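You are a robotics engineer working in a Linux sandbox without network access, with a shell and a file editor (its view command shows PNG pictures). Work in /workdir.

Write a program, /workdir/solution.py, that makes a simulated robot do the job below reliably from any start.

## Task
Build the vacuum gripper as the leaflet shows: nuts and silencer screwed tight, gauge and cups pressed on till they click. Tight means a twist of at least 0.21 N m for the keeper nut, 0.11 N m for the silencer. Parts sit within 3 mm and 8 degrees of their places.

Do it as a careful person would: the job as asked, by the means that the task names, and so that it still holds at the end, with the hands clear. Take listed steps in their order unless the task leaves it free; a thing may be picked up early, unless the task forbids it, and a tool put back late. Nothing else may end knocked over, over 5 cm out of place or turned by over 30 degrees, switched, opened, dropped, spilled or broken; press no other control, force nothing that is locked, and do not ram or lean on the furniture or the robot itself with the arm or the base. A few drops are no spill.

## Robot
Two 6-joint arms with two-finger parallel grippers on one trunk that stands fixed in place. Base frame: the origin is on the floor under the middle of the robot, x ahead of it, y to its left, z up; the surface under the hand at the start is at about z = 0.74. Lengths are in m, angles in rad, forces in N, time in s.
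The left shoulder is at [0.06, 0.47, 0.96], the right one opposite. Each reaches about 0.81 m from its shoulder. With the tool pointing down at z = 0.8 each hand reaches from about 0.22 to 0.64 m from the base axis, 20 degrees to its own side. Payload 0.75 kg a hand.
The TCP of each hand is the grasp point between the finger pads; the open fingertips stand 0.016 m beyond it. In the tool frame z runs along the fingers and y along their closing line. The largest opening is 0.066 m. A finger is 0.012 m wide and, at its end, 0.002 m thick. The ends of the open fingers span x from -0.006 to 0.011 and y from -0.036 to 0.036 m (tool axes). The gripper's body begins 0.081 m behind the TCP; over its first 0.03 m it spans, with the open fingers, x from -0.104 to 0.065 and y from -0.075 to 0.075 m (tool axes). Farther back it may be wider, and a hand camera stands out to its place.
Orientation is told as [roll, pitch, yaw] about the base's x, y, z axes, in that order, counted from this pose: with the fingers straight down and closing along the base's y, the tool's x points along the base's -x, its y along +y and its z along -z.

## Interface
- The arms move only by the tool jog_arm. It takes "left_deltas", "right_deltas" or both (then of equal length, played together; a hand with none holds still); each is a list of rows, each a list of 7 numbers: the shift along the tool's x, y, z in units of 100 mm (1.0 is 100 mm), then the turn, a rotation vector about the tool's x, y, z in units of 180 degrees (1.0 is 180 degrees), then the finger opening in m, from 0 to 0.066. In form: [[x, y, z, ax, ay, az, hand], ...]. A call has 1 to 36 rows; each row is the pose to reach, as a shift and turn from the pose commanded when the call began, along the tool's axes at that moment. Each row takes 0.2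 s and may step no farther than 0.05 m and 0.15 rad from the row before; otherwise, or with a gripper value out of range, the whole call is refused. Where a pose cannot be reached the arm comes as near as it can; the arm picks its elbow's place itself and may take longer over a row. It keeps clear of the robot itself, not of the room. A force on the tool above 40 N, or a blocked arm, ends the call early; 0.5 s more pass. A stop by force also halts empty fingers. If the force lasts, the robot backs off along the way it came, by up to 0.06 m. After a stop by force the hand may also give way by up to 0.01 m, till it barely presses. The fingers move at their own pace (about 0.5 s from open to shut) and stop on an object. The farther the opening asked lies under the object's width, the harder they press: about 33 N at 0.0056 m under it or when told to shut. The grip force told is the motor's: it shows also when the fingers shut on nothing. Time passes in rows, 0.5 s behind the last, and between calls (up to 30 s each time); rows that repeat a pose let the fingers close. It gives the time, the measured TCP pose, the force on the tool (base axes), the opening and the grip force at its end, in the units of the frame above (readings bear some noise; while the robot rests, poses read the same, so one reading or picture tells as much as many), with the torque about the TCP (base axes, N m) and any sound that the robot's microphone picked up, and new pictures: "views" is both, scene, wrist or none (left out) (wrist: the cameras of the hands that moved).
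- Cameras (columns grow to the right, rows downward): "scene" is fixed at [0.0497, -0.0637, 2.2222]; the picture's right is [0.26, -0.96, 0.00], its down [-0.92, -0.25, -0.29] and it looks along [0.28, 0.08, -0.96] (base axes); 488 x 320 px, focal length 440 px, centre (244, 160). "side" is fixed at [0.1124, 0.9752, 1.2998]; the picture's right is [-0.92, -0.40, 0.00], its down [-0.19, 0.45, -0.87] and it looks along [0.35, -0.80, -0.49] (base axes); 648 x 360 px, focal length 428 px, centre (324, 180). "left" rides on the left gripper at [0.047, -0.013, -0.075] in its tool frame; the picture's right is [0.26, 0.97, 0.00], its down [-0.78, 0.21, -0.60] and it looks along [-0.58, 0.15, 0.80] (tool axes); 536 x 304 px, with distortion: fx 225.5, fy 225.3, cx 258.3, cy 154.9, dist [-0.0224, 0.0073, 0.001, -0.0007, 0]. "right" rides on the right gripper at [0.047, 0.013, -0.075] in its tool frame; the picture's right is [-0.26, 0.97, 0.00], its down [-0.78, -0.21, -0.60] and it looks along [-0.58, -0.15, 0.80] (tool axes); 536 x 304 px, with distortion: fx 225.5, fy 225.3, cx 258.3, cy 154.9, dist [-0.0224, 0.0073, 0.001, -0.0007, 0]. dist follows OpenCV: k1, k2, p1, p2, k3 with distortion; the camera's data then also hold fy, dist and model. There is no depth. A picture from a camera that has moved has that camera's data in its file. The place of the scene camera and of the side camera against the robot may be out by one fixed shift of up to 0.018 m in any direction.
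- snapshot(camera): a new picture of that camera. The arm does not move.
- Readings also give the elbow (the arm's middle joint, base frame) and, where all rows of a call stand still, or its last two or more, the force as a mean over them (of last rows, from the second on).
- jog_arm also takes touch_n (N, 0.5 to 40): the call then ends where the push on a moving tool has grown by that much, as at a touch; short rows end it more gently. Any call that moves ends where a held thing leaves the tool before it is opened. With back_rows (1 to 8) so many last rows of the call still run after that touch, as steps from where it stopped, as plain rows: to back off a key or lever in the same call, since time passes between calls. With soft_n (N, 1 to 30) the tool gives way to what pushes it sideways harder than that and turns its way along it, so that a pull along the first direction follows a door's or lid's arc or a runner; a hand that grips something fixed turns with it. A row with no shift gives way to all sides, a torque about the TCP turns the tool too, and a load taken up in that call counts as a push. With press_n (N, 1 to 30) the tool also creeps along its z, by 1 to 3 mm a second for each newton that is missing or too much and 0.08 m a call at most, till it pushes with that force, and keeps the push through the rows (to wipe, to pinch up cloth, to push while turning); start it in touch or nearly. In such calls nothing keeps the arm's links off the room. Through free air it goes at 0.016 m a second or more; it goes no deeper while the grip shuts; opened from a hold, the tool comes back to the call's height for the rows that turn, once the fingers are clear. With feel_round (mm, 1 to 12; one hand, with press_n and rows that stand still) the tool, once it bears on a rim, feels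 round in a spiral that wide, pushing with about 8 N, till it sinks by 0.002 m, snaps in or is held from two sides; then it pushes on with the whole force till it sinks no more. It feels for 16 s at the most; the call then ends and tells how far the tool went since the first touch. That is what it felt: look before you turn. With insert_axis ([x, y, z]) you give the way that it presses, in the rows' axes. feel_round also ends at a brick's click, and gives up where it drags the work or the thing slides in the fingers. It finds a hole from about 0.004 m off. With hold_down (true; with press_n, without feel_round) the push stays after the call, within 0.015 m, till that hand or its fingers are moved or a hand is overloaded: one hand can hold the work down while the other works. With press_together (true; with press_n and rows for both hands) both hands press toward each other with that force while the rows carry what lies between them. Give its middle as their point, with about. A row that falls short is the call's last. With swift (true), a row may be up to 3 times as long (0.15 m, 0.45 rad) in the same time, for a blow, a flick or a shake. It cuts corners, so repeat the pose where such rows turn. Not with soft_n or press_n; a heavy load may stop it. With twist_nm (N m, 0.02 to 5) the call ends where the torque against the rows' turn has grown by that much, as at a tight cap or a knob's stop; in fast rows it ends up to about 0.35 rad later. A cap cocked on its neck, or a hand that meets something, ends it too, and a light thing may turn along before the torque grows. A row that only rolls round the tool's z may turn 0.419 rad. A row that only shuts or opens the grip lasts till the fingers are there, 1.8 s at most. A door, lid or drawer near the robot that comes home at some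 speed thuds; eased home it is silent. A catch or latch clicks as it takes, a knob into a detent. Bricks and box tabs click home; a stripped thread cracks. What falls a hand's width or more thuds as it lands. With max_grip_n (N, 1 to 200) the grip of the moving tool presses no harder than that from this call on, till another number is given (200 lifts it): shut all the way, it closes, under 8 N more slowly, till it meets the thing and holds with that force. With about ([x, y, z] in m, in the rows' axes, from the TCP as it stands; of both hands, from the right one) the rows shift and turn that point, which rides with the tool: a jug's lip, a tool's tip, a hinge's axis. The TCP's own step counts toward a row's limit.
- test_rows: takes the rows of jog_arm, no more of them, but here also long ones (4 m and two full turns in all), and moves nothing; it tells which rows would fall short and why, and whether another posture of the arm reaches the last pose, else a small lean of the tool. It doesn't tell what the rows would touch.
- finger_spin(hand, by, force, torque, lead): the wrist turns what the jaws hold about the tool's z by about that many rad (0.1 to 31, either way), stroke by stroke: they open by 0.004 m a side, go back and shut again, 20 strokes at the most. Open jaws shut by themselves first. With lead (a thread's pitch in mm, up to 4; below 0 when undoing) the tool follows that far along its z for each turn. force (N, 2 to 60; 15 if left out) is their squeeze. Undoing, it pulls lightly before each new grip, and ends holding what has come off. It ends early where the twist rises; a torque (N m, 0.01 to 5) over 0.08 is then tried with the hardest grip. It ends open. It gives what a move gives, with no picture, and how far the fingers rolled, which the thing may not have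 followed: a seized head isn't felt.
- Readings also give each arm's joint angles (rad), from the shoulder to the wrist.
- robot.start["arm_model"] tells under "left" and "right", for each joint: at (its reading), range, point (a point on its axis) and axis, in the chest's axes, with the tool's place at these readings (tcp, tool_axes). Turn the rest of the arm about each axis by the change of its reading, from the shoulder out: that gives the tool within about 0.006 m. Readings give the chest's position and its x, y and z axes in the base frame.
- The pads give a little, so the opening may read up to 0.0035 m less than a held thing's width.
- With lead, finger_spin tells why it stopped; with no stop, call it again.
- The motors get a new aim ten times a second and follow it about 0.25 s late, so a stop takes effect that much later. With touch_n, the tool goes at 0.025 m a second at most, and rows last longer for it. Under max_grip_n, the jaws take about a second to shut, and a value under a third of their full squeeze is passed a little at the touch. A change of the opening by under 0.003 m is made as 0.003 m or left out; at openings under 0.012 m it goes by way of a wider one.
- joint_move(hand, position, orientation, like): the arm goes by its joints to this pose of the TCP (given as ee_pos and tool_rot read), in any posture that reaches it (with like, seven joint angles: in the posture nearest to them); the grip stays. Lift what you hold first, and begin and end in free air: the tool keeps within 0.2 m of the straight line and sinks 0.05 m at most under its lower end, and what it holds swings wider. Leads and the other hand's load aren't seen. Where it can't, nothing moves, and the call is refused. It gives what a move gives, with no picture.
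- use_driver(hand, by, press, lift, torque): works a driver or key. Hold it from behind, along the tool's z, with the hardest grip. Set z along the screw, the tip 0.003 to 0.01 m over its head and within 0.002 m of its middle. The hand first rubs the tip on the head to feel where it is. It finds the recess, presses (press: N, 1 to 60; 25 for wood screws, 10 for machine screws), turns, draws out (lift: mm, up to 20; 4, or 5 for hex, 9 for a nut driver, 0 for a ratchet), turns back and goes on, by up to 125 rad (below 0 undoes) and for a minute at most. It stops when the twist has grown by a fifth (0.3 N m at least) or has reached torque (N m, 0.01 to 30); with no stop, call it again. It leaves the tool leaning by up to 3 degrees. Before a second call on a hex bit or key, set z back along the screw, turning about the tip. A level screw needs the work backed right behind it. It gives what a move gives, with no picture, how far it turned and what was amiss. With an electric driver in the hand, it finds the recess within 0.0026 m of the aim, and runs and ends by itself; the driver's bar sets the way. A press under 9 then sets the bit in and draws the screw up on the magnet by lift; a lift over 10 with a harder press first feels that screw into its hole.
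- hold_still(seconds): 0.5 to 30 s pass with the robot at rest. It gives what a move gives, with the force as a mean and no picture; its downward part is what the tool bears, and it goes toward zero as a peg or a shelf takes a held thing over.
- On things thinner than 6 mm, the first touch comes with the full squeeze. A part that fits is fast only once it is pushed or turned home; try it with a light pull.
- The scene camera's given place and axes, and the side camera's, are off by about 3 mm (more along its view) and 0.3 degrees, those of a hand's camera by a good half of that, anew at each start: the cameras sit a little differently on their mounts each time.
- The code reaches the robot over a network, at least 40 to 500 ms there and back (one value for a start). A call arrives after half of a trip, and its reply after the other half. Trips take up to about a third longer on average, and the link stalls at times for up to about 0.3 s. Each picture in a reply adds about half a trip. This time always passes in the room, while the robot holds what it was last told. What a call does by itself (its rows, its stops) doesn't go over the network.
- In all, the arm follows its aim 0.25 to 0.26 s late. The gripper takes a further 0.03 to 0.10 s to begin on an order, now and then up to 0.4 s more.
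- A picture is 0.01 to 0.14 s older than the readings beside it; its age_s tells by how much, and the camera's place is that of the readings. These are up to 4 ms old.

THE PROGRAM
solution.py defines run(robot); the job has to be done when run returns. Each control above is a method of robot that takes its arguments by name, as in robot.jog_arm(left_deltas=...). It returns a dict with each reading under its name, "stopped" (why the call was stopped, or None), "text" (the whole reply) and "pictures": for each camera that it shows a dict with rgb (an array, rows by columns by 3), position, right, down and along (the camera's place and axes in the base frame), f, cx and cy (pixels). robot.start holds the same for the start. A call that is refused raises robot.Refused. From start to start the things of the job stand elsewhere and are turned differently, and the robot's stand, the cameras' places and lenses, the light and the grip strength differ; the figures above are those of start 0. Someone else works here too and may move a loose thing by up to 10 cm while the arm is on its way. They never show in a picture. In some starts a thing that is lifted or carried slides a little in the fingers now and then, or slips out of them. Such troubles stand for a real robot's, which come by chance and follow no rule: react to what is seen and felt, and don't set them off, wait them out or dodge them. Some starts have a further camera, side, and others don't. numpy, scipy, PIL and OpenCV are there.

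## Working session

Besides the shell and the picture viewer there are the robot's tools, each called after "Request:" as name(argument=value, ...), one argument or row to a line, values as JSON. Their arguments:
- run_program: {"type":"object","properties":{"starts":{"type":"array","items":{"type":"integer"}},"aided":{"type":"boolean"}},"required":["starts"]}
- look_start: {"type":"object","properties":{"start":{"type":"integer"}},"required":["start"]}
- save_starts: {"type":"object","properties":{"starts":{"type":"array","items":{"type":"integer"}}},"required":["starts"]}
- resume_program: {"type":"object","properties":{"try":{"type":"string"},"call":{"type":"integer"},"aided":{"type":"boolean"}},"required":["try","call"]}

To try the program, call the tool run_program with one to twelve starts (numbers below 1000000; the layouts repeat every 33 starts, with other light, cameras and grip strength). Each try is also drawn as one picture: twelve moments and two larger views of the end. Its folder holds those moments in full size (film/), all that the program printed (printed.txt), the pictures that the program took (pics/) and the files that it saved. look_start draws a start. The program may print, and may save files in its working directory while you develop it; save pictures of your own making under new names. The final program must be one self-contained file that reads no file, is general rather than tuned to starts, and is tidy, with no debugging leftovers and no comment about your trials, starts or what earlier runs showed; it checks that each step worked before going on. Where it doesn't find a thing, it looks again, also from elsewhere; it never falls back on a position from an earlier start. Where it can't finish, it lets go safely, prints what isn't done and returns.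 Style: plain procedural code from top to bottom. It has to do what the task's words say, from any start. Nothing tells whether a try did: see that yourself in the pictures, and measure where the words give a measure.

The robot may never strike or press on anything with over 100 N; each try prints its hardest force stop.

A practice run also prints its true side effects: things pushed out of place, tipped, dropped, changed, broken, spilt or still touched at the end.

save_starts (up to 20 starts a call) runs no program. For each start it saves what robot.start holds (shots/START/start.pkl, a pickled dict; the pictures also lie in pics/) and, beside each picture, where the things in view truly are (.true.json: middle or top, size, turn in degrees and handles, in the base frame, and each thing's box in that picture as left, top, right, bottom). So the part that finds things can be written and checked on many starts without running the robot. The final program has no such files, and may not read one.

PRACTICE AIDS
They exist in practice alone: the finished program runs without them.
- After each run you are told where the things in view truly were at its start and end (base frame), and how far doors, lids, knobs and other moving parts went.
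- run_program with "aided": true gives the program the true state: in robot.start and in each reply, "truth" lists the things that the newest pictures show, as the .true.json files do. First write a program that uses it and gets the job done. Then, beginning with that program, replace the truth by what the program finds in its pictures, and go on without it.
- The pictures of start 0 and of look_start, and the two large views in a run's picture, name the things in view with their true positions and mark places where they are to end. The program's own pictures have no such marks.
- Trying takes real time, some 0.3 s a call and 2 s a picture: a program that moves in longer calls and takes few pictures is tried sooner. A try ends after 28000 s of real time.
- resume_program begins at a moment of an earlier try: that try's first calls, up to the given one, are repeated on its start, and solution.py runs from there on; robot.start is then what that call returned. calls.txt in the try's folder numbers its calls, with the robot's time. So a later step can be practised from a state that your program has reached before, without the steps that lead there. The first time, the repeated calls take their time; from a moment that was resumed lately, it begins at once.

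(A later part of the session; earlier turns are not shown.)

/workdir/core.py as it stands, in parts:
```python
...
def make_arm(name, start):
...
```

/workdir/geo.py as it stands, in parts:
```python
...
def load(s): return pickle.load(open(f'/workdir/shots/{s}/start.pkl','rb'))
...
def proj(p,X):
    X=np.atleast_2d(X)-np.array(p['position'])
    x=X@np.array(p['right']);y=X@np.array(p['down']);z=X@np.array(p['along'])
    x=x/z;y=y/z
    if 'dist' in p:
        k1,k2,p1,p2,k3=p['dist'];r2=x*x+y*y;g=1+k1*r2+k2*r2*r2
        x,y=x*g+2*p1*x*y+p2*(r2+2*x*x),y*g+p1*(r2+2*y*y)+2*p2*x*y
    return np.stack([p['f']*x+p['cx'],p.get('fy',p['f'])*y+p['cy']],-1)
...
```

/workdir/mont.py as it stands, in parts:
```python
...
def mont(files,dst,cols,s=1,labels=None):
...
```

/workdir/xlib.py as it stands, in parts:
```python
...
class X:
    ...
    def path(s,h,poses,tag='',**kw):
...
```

View /workdir/v/a.png

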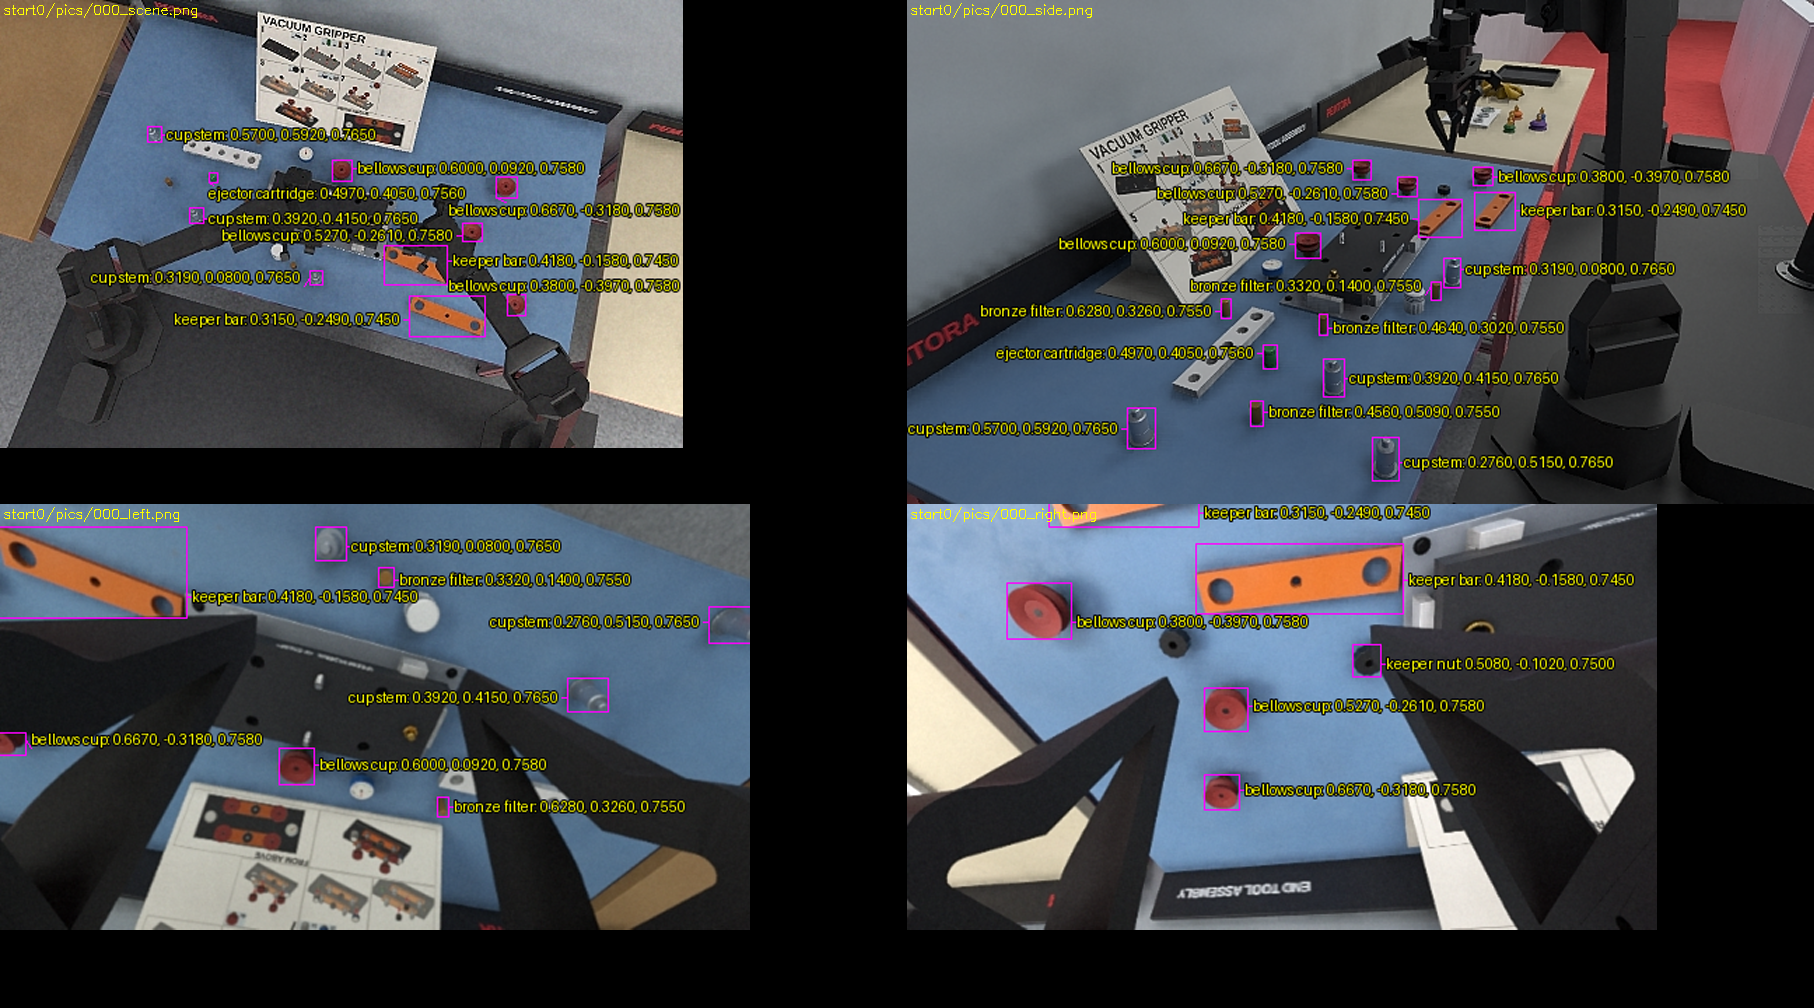

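```bash
cd /workdir; cat > ds.py <<'E'
import pickle,numpy as np
_c={}
def log(s,run='007'):
    if (run,s) not in _c: _c[(run,s)]=pickle.load(open(f'/workdir/runs/{run}_start{s}/log.pkl','rb'))
    return _c[(run,s)]
def pics(s,tags=None,run='007'):
    out=[]
    for i,e in enumerate(log(s,run)):
        for k,p in (e['r'].get('pictures') or {}).items():
            if k in('left','right') and (tags is None or e['tag'] in tags): out.append((i,e['tag'],k,p,e))
    return out
E
python -c "
import ds,mont,cv2
for s in (0,4,12):
    print(s,[(i,t[:6],k[0]) for i,t,k,p,e in ds.pics(s)])
P=ds.pics(0,['plate'])
mont.mont([p['rgb'][...,::-1] for i,t,k,p,e in P[::2][:12]],'v/a.png',3,1,[f'{i}{k}' for i,t,k,p,e in P[::2][:12]])
"
```

```text
0 [(0, 'start', 'r'), (0, 'start', 'l'), (3, 'survey', 'r'), (3, 'survey', 'l'), (4, 'survey', 'r'), (4, 'survey', 'l'), (5, 'survey', 'r'), (5, 'survey', 'l'), (6, 'survey', 'r'), (6, 'survey', 'l'), (7, 'survey', 'r'), (7, 'survey', 'l'), (8, 'survey', 'r'), (8, 'survey', 'l'), (12, 'plate', 'l'), (13, 'plate', 'l'), (16, 'plate', 'l'), (19, 'plate', 'l'), (22, 'plate', 'l'), (25, 'plate', 'l'), (28, 'plate', 'l'), (31, 'plate', 'l'), (32, 'plate', 'l'), (35, 'plate', 'l'), (38, 'plate', 'l'), (41, 'plate', 'l'), (44, 'plate', 'l'), (45, 'plate', 'l'), (48, 'cup st', 'l'), (51, 'bronze', 'l'), (54, 'ejecto', 'l'), (59, 'plate', 'r'), (60, 'plate', 'r'), (61, 'plate', 'r'), (62, 'plate', 'r'), (63, 'plate', 'r'), (64, 'plate', 'r'), (65, 'plate', 'r'), (66, 'plate', 'r'), (67, 'plate', 'r'), (68, 'plate', 'r'), (69, 'plate', 'r'), (70, 'plate', 'r'), (72, 'plate', 'r'), (73, 'plate', 'r'), (76, 'bellow', 'r'), (79, 'keeper', 'r'), (82, 'cup st', 'r'), (85, 'keeper', 'r')]
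4 [(0, 'start', 'r'), (0, 'start', 'l'), (3, 'survey', 'r'), (3, 'survey', 'l'), (4, 'survey', 'r'), (4, 'survey', 'l'), (5, 'survey', 'r'), (5, 'survey', 'l'), (6, 'survey', 'r'), (6, 'survey', 'l'), (7, 'survey', 'r'), (7, 'survey', 'l'), (8, 'survey', 'r'), (8, 'survey', 'l'), (11, 'plate', 'l'), (13, 'plate', 'l'), (14, 'plate', 'l'), (15, 'plate', 'l'), (18, 'plate', 'l'), (21, 'plate', 'l'), (24, 'plate', 'l'), (25, 'plate', 'l'), (28, 'plate', 'l'), (31, 'plate', 'l'), (32, 'plate', 'l'), (35, 'plate', 'l'), (38, 'plate', 'l'), (39, 'plate', 'l'), (42, 'ejecto', 'l'), (43, 'bronze', 'l'), (46, 'cup st', 'l'), (51, 'plate', 'r'), (52, 'plate', 'r'), (54, 'plate', 'r'), (55, 'plate', 'r'), (58, 'plate', 'r'), (61, 'plate', 'r'), (62, 'plate', 'r'), (63, 'plate', 'r'), (64, 'plate', 'r'), (67, 'plate', 'r'), (68, 'plate', 'r'), (71, 'plate', 'r'), (74, 'plate', 'r'), (77, 'plate', 'r'), (80, 'keeper', 'r'), (83, 'bellow', 'r'), (86, 'keeper', 'r'), (89, 'cup st', 'r')]
12 [(0, 'start', 'r'), (0, 'start', 'l'), (3, 'survey', 'r'), (3, 'survey', 'l'), (4, 'survey', 'r'), (4, 'survey', 'l'), (5, 'survey', 'r'), (5, 'survey', 'l'), (6, 'survey', 'r'), (6, 'survey', 'l'), (7, 'survey', 'r'), (7, 'survey', 'l'), (8, 'survey', 'r'), (8, 'survey', 'l'), (12, 'plate', 'l'), (15, 'plate', 'l'), (18, 'plate', 'l'), (19, 'plate', 'l'), (22, 'plate', 'l'), (25, 'plate', 'l'), (28, 'plate', 'l'), (31, 'plate', 'l'), (32, 'plate', 'l'), (35, 'plate', 'l'), (36, 'plate', 'l'), (39, 'plate', 'l'), (42, 'plate', 'l'), (45, 'plate', 'l'), (48, 'bellow', 'l'), (51, 'cup st', 'l'), (54, 'ejecto', 'l'), (57, 'bronze', 'l'), (62, 'plate', 'r'), (65, 'plate', 'r'), (68, 'plate', 'r'), (71, 'plate', 'r'), (74, 'plate', 'r'), (77, 'plate', 'r'), (80, 'plate', 'r'), (83, 'plate', 'r'), (86, 'plate',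 'r'), (87, 'plate', 'r'), (90, 'plate', 'r'), (93, 'plate', 'r'), (96, 'plate', 'r'), (99, 'plate', 'r'), (102, 'bellow', 'r'), (105, 'keeper', 'r'), (108, 'keeper', 'r'), (111, 'cup st', 'r')]
```

View /workdir/v/a.png

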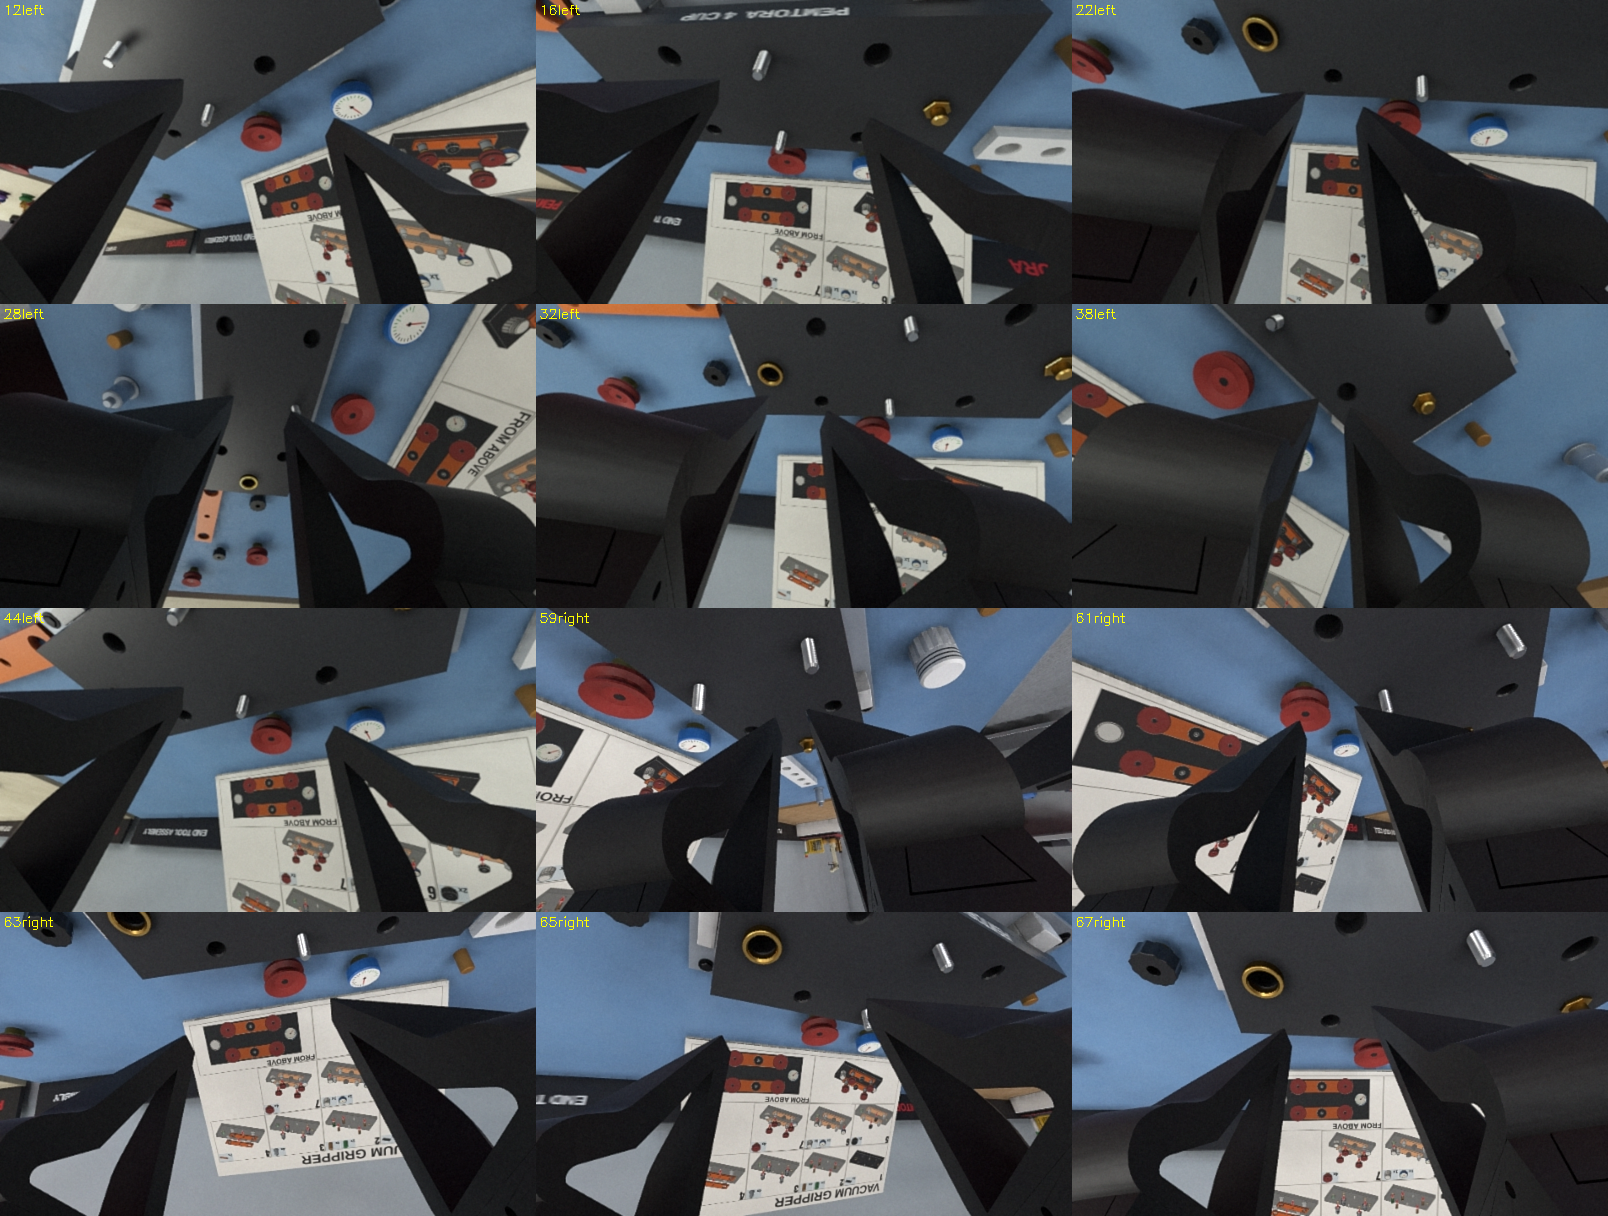

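```bash
cd /workdir; python -c "
import ds,mont,cv2
P={(s,i):p for s in (0,4,12) for i,t,k,p,e in ds.pics(s) if t not in ('survey','start')}
def crop(s,i,u,v,h=50):
    im=cv2.copyMakeBorder(P[s,i]['rgb'][...,::-1],60,60,60,60,0)
    return cv2.resize(im[v+60-h:v+60+h,u+60-h:u+60+h],(400,400),interpolation=cv2.INTER_CUBIC)
ims=[crop(0,67,190,70,33),crop(0,16,402,112,25),crop(0,67,408,35,30),cv2.convertScaleAbs(crop(0,61,256,22,25),alpha=2.5),crop(0,59,400,48),crop(0,67,82,48,40),crop(0,59,80,80),crop(0,12,352,102,33)]
mont.mont(ims,'v/a.png',4,1)
K=[(s,i) for s in (0,4) for i,t,k,p,e in ds.pics(s) if t not in ('survey','start','plate')]
mont.mont([P[k]['rgb'][:200,108:408,::-1] for k in K[:12]],'v/b.png',4,1.4,[str(k) for k in K])
"
```

```text
(no output)
```

View /workdir/v/a.png

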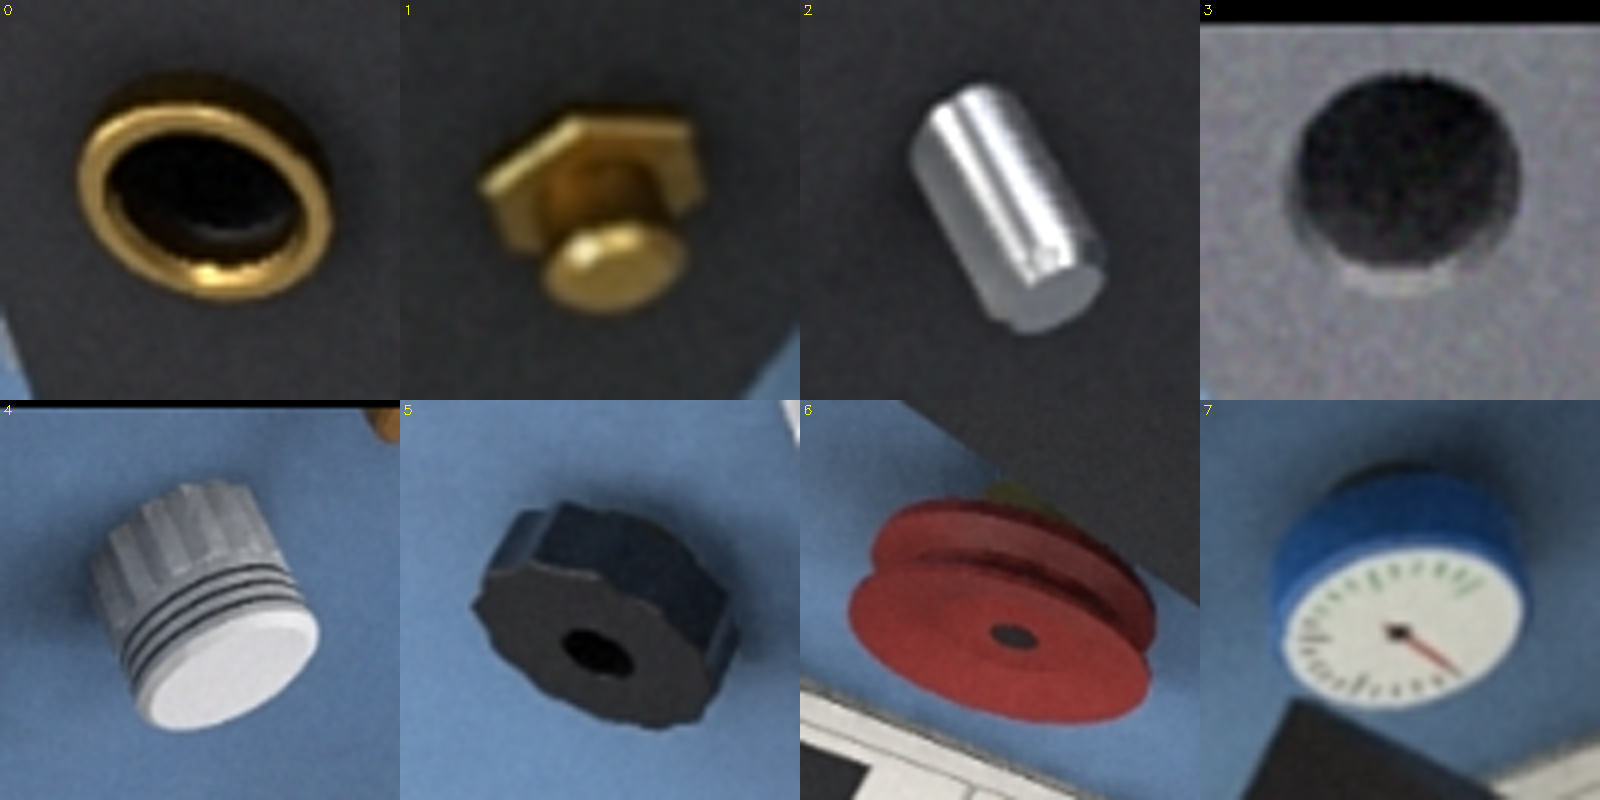

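View /workdir/v/b.png

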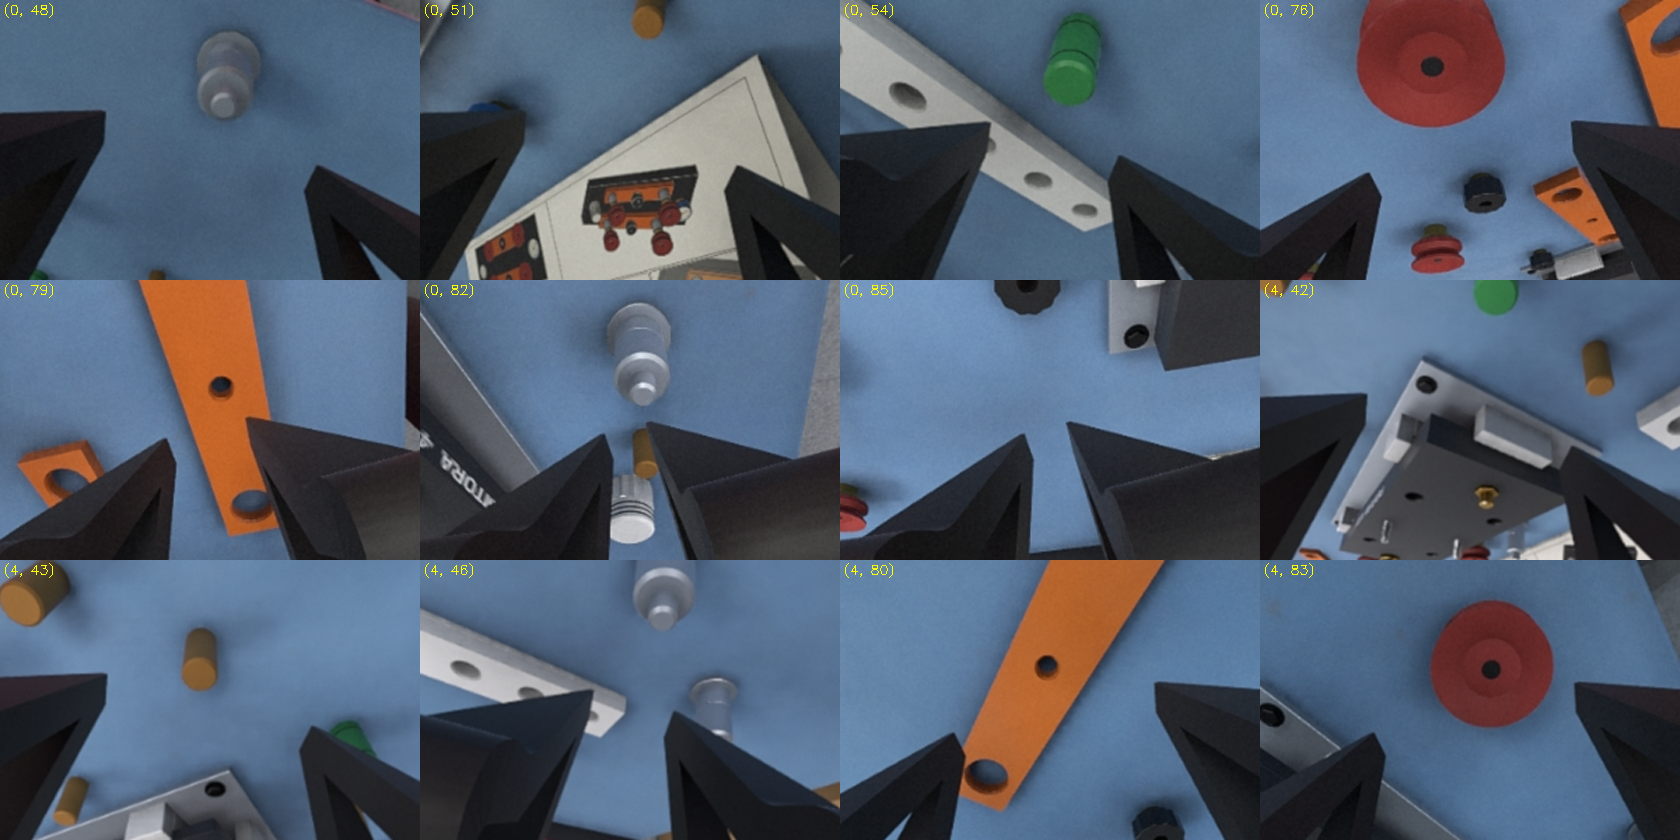

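```bash
cd /workdir; cat > /tmp/f.py <<'E'
import sys;sys.path.insert(0,'/workdir')
import ds,mont,cv2,numpy as np
from collections import defaultdict
G=defaultdict(list)
for s in (0,4,12):
    for i,t,k,p,e in ds.pics(s):
        o=e['r'][k+'_opening']
        G[k,min([0.066,0.04,0.025,0.014],key=lambda x:abs(x-o))].append((s,i,p,o))
ims=[];labs=[]
for key in sorted(G):
    print(key,[(s,i,round(o,4)) for s,i,p,o in G[key]][:8])
for key,s,i in [(('left',0.066),0,3),(('left',0.014),0,38)]:
    L=[p for s2,i2,p,o in G[key] if s2==s]
    im=np.max([p['rgb'] for p in L],0)[...,::-1]
    im=(255*(im/255.)**0.5).astype(np.uint8)
    im=cv2.resize(im,None,fx=2.5,fy=2.5,interpolation=cv2.INTER_CUBIC)
    for u in range(0,536,50): cv2.line(im,(int(u*2.5),0),(int(u*2.5),760),(0,160,160),1);cv2.putText(im,str(u),(int(u*2.5),750),0,0.5,(0,255,255))
    for v in range(0,304,50): cv2.line(im,(0,int(v*2.5)),(1340,int(v*2.5)),(0,160,160),1);cv2.putText(im,str(v),(0,int(v*2.5)),0,0.5,(0,255,255))
    ims.append(im)
mont.mont(ims,'v/a.png',1,1)
E
python /tmp/f.py
```

```text
('left', 0.014) [(0, 38, 0.0136), (4, 32, 0.0144), (4, 38, 0.0144), (12, 25, 0.014)]
('left', 0.025) [(0, 22, 0.0248), (0, 28, 0.0248), (0, 31, 0.0248), (0, 32, 0.0248), (4, 11, 0.0255), (4, 31, 0.0255), (4, 39, 0.0255), (4, 46, 0.0255)]
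('left', 0.04) [(0, 19, 0.0399), (0, 25, 0.0399), (0, 54, 0.0399), (4, 13, 0.0405), (4, 15, 0.0399), (4, 18, 0.0399), (4, 25, 0.0399), (12, 19, 0.0402)]
('left', 0.066) [(0, 0, 0.0661), (0, 3, 0.0661), (0, 4, 0.0661), (0, 5, 0.0661), (0, 6, 0.0661), (0, 7, 0.0661), (0, 8, 0.0661), (0, 12, 0.0661)]
('right', 0.014) [(0, 59, 0.0136), (0, 62, 0.0136), (0, 82, 0.0136), (0, 85, 0.0136), (4, 54, 0.0144), (4, 55, 0.0144), (4, 63, 0.0144), (12, 86, 0.0137)]
('right', 0.025) [(0, 61, 0.0248), (0, 79, 0.0255), (4, 51, 0.0255), (4, 71, 0.0255), (12, 71, 0.0254), (12, 93, 0.025), (12, 111, 0.025)]
('right', 0.04) [(0, 60, 0.0395), (0, 66, 0.0395), (0, 67, 0.0395), (0, 69, 0.0395), (0, 70, 0.0395), (0, 73, 0.0395), (4, 52, 0.0405), (4, 67, 0.0399)]
('right', 0.066) [(0, 0, 0.0661), (0, 3, 0.0661), (0, 4, 0.0661), (0, 5, 0.0661), (0, 6, 0.0661), (0, 7, 0.0661), (0, 8, 0.0661), (0, 63, 0.0655)]
```

View /workdir/v/a.png

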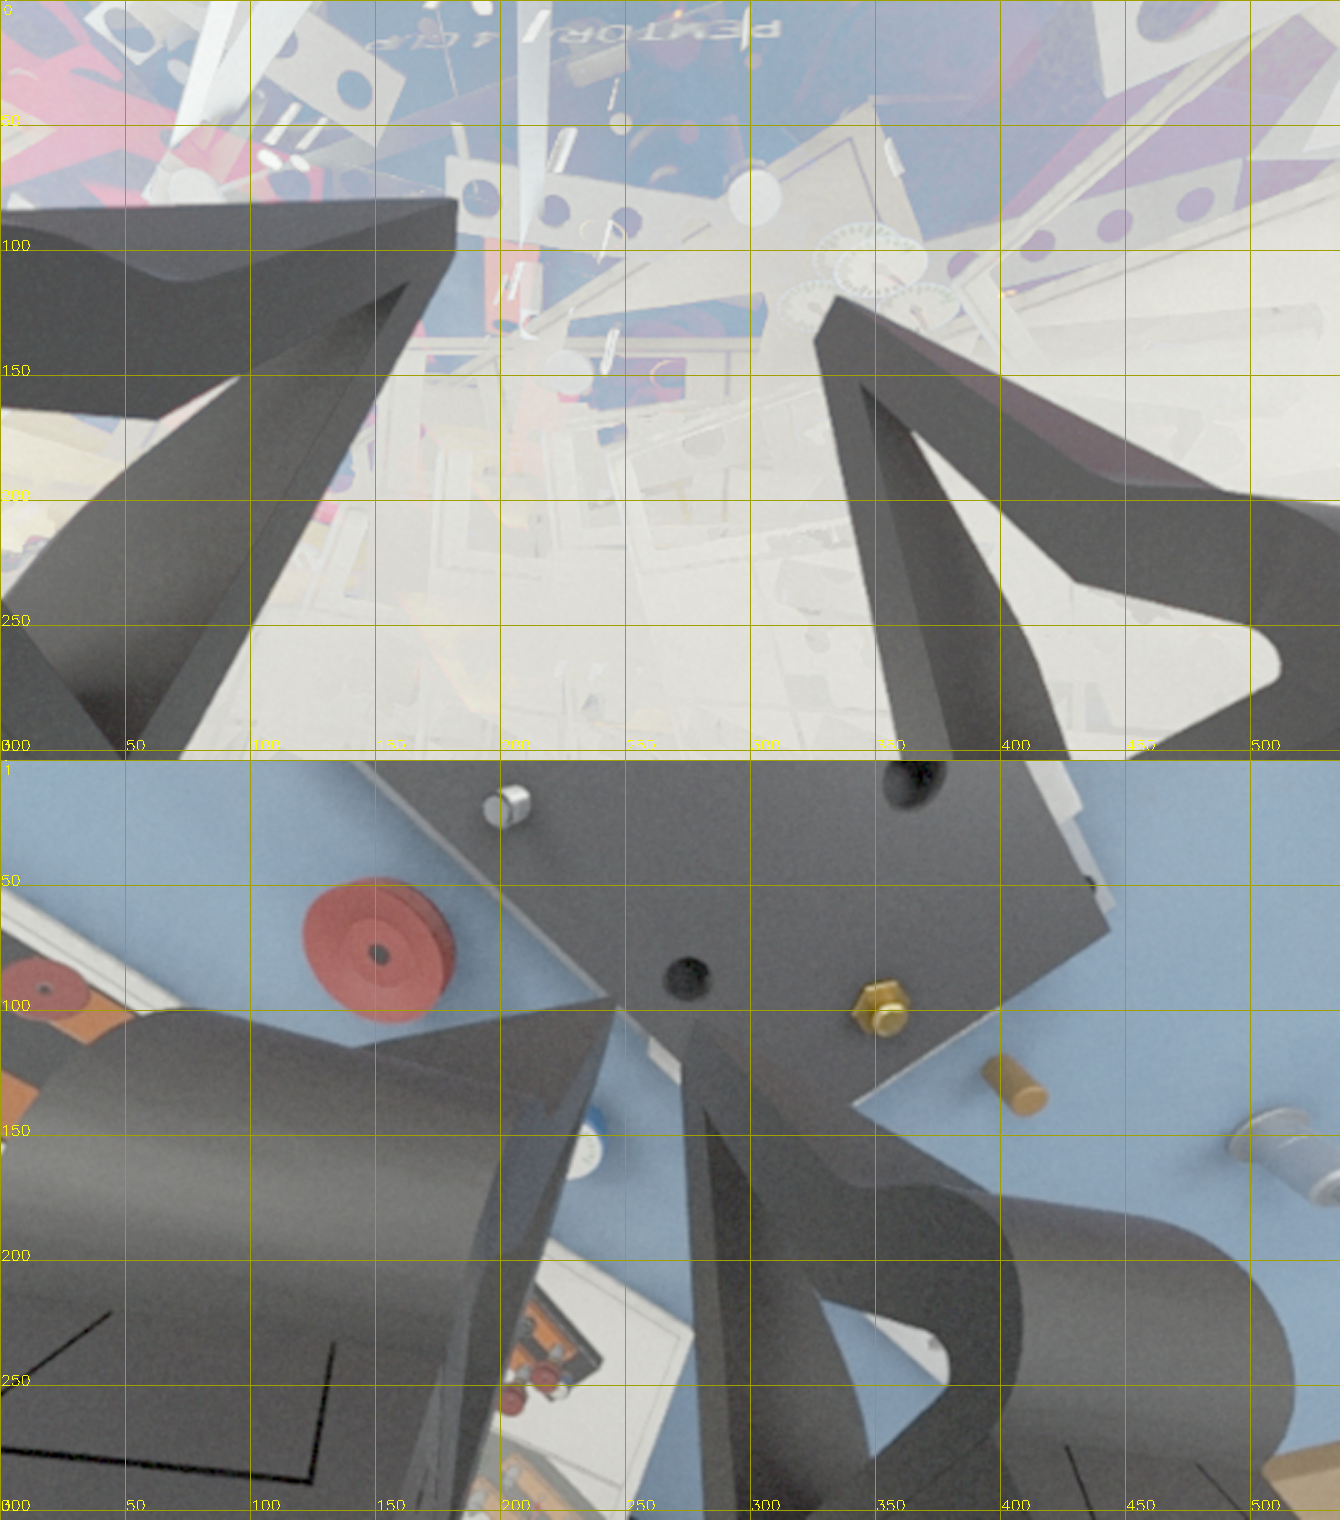

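```bash
cd /workdir; cat > /tmp/f.py <<'E'
import sys;sys.path.insert(0,'/workdir')
import ds,mont,cv2,numpy as np,geo
from core import *
np.set_printoptions(precision=4,suppress=True)
st=ds.log(0)[0]['r'];a=make_arm('left',st);p=dict(st['pictures']['left']);M=a['mount']
print(M)
p.update(position=M[:3,3],right=M[:3,0],down=M[:3,1],along=M[:3,2])
def tri(obs):
    rs=[]
    for side,op,u,v in obs:
        o,d=geo.ray(p,u,v);o=o*[1,side,1]-[0,op/2,0];d=d*[1,side,1];rs.append((o,d))
    X=geo.tri(rs);return X,[round(float(np.linalg.norm(np.cross(X-o,d)))*1000,1) for o,d in rs]
print('A',tri([(-1,.0661,183,80),(-1,.0136,246,95),(1,.0661,334.5,118),(1,.0136,278,104)]))
print('B',tri([(-1,.0661,182,102),(1,.0661,325,137),(1,.0136,272,122)]))
print('notch',tri([(-1,.0661,163,113),(1,.0661,344,153),(1,.0136,282,139)]))
print('win',tri([(-1,.0661,63,168),(1,.0661,430,232),(1,.0136,328,214)]))
print('bend',tri([(-1,.0661,72,112),(1,.0661,446,192),(1,.0136,340,170)]))
# carve
xs=np.arange(-0.04,0.06,0.001);ys=np.arange(-0.002,0.06,0.001);zs=np.arange(-0.085,0.025,0.001)
X=np.stack(np.meshgrid(xs,ys,zs,indexing='ij'),-1).reshape(-1,3);keep=np.ones(len(X),bool);seen=np.zeros(len(X),int)
for i,t,k,pp,e in ds.pics(0):
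    op=e['r'][k+'_opening'];M=make_arm(k,st)['mount'];q=dict(pp);q.update(position=M[:3,3],right=M[:3,0],down=M[:3,1],along=M[:3,2])
    bg=cv2.erode((cv2.GaussianBlur(pp['rgb'].max(2),(0,0),0.7)>95).astype(np.uint8),np.ones((5,5)))>0
    for side in(-1,1):
        I=np.where(keep)[0];Y=(X[I]+[0,op/2,0])*[1,side,1];z=(Y-M[:3,3])@M[:3,2]
        uv=np.nan_to_num(geo.proj(q,Y)).clip(-5,1000).round().astype(int);ins=(z>0.01)&(uv[:,0]>=0)&(uv[:,0]<536)&(uv[:,1]>=0)&(uv[:,1]<304)
        seen[I[ins]]+=1
        keep[I[ins][bg[uv[ins,1],uv[ins,0]]]]=False
V=(keep&(seen>10)).reshape(len(xs),len(ys),len(zs))
for z in np.arange(0.018,-0.07,-0.006):
    k=int(round((z+0.085)/0.001));S=V[:,:,k];out=[]
    for y in (0.002,0.006,0.012,0.02,0.03):
        w=np.where(S[:,int(round((y+0.002)/0.001))])[0]
        out.append('%4d..%3d'%(round(xs[w[0]]*1e3),round(xs[w[-1]]*1e3)) if len(w) else '    -    ')
    print('z %4d'%round(z*1e3),out)
E
python /tmp/f.py
```

```text
[[ 0.2532 -0.7756 -0.5782  0.0466]
 [ 0.9674  0.2044  0.1495 -0.0126]
 [ 0.0022 -0.5972  0.8021 -0.0755]
 [ 0.      0.      0.      1.    ]]
A (array([0.0081, 0.0013, 0.0198]), [1.3, 0.3, 0.1, 1.6])
B (array([-0.0011,  0.0006,  0.0177]), [1.4, 0.6, 1.3])
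notch (array([0.0021, 0.0029, 0.    ]), [1.3, 0.2, 1.1])
win (array([ 0.0114,  0.0069, -0.0433]), [1.2, 0.2, 1.0])
bend (array([ 0.0212,  0.0059, -0.0394]), [1.0, 0.2, 0.9])
z   18 ['  -3..  6', ' -11..  4', ' -20..  1', ' -32.. -4', ' -40..-10']
z   12 ['  -4..  9', ' -12..  7', ' -21..  4', ' -33.. -1', ' -40.. -7']
z    6 ['  -4.. 11', ' -14..  9', ' -23..  6', ' -34..  2', ' -40.. -4']
z    0 ['  -4.. 13', ' -15.. 12', ' -24..  9', ' -35..  4', ' -40.. -1']
z   -6 ['  -1.. 14', ' -15.. 13', ' -24.. 11', ' -37..  7', ' -40..  1']
z  -12 ['   2.. 16', ' -16.. 15', ' -26.. 13', ' -38.. 10', ' -40..  4']
z  -18 ['   6.. 18', ' -17.. 17', ' -27.. 15', ' -39.. 12', ' -40..  6']
z  -24 ['  10.. 20', ' -17.. 19', ' -28.. 17', ' -40.. 15', ' -40.. 11']
z  -30 ['    -    ', ' -18.. 20', ' -29.. 19', ' -40.. 17', ' -40.. 14']
z  -36 ['    -    ', ' -18.. 22', ' -30.. 21', ' -40.. 19', ' -40.. 18']
z  -42 ['    -    ', ' -17.. 24', ' -32.. 23', ' -40.. 23', ' -40.. 22']
z  -48 ['    -    ', ' -14.. 27', ' -36.. 27', ' -40.. 27', ' -40.. 21']
z  -54 ['    -    ', ' -20.. 32', ' -24.. 31', ' -26.. 29', ' -24.. 17']
z  -60 ['  -4.. -1', '  -5.. 34', '  -7.. 32', '  -3.. 25', '  -5.. -1']
z  -66 ['  40.. 41', '  18.. 40', '  16.. 35', '    -    ', '    -    ']
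```

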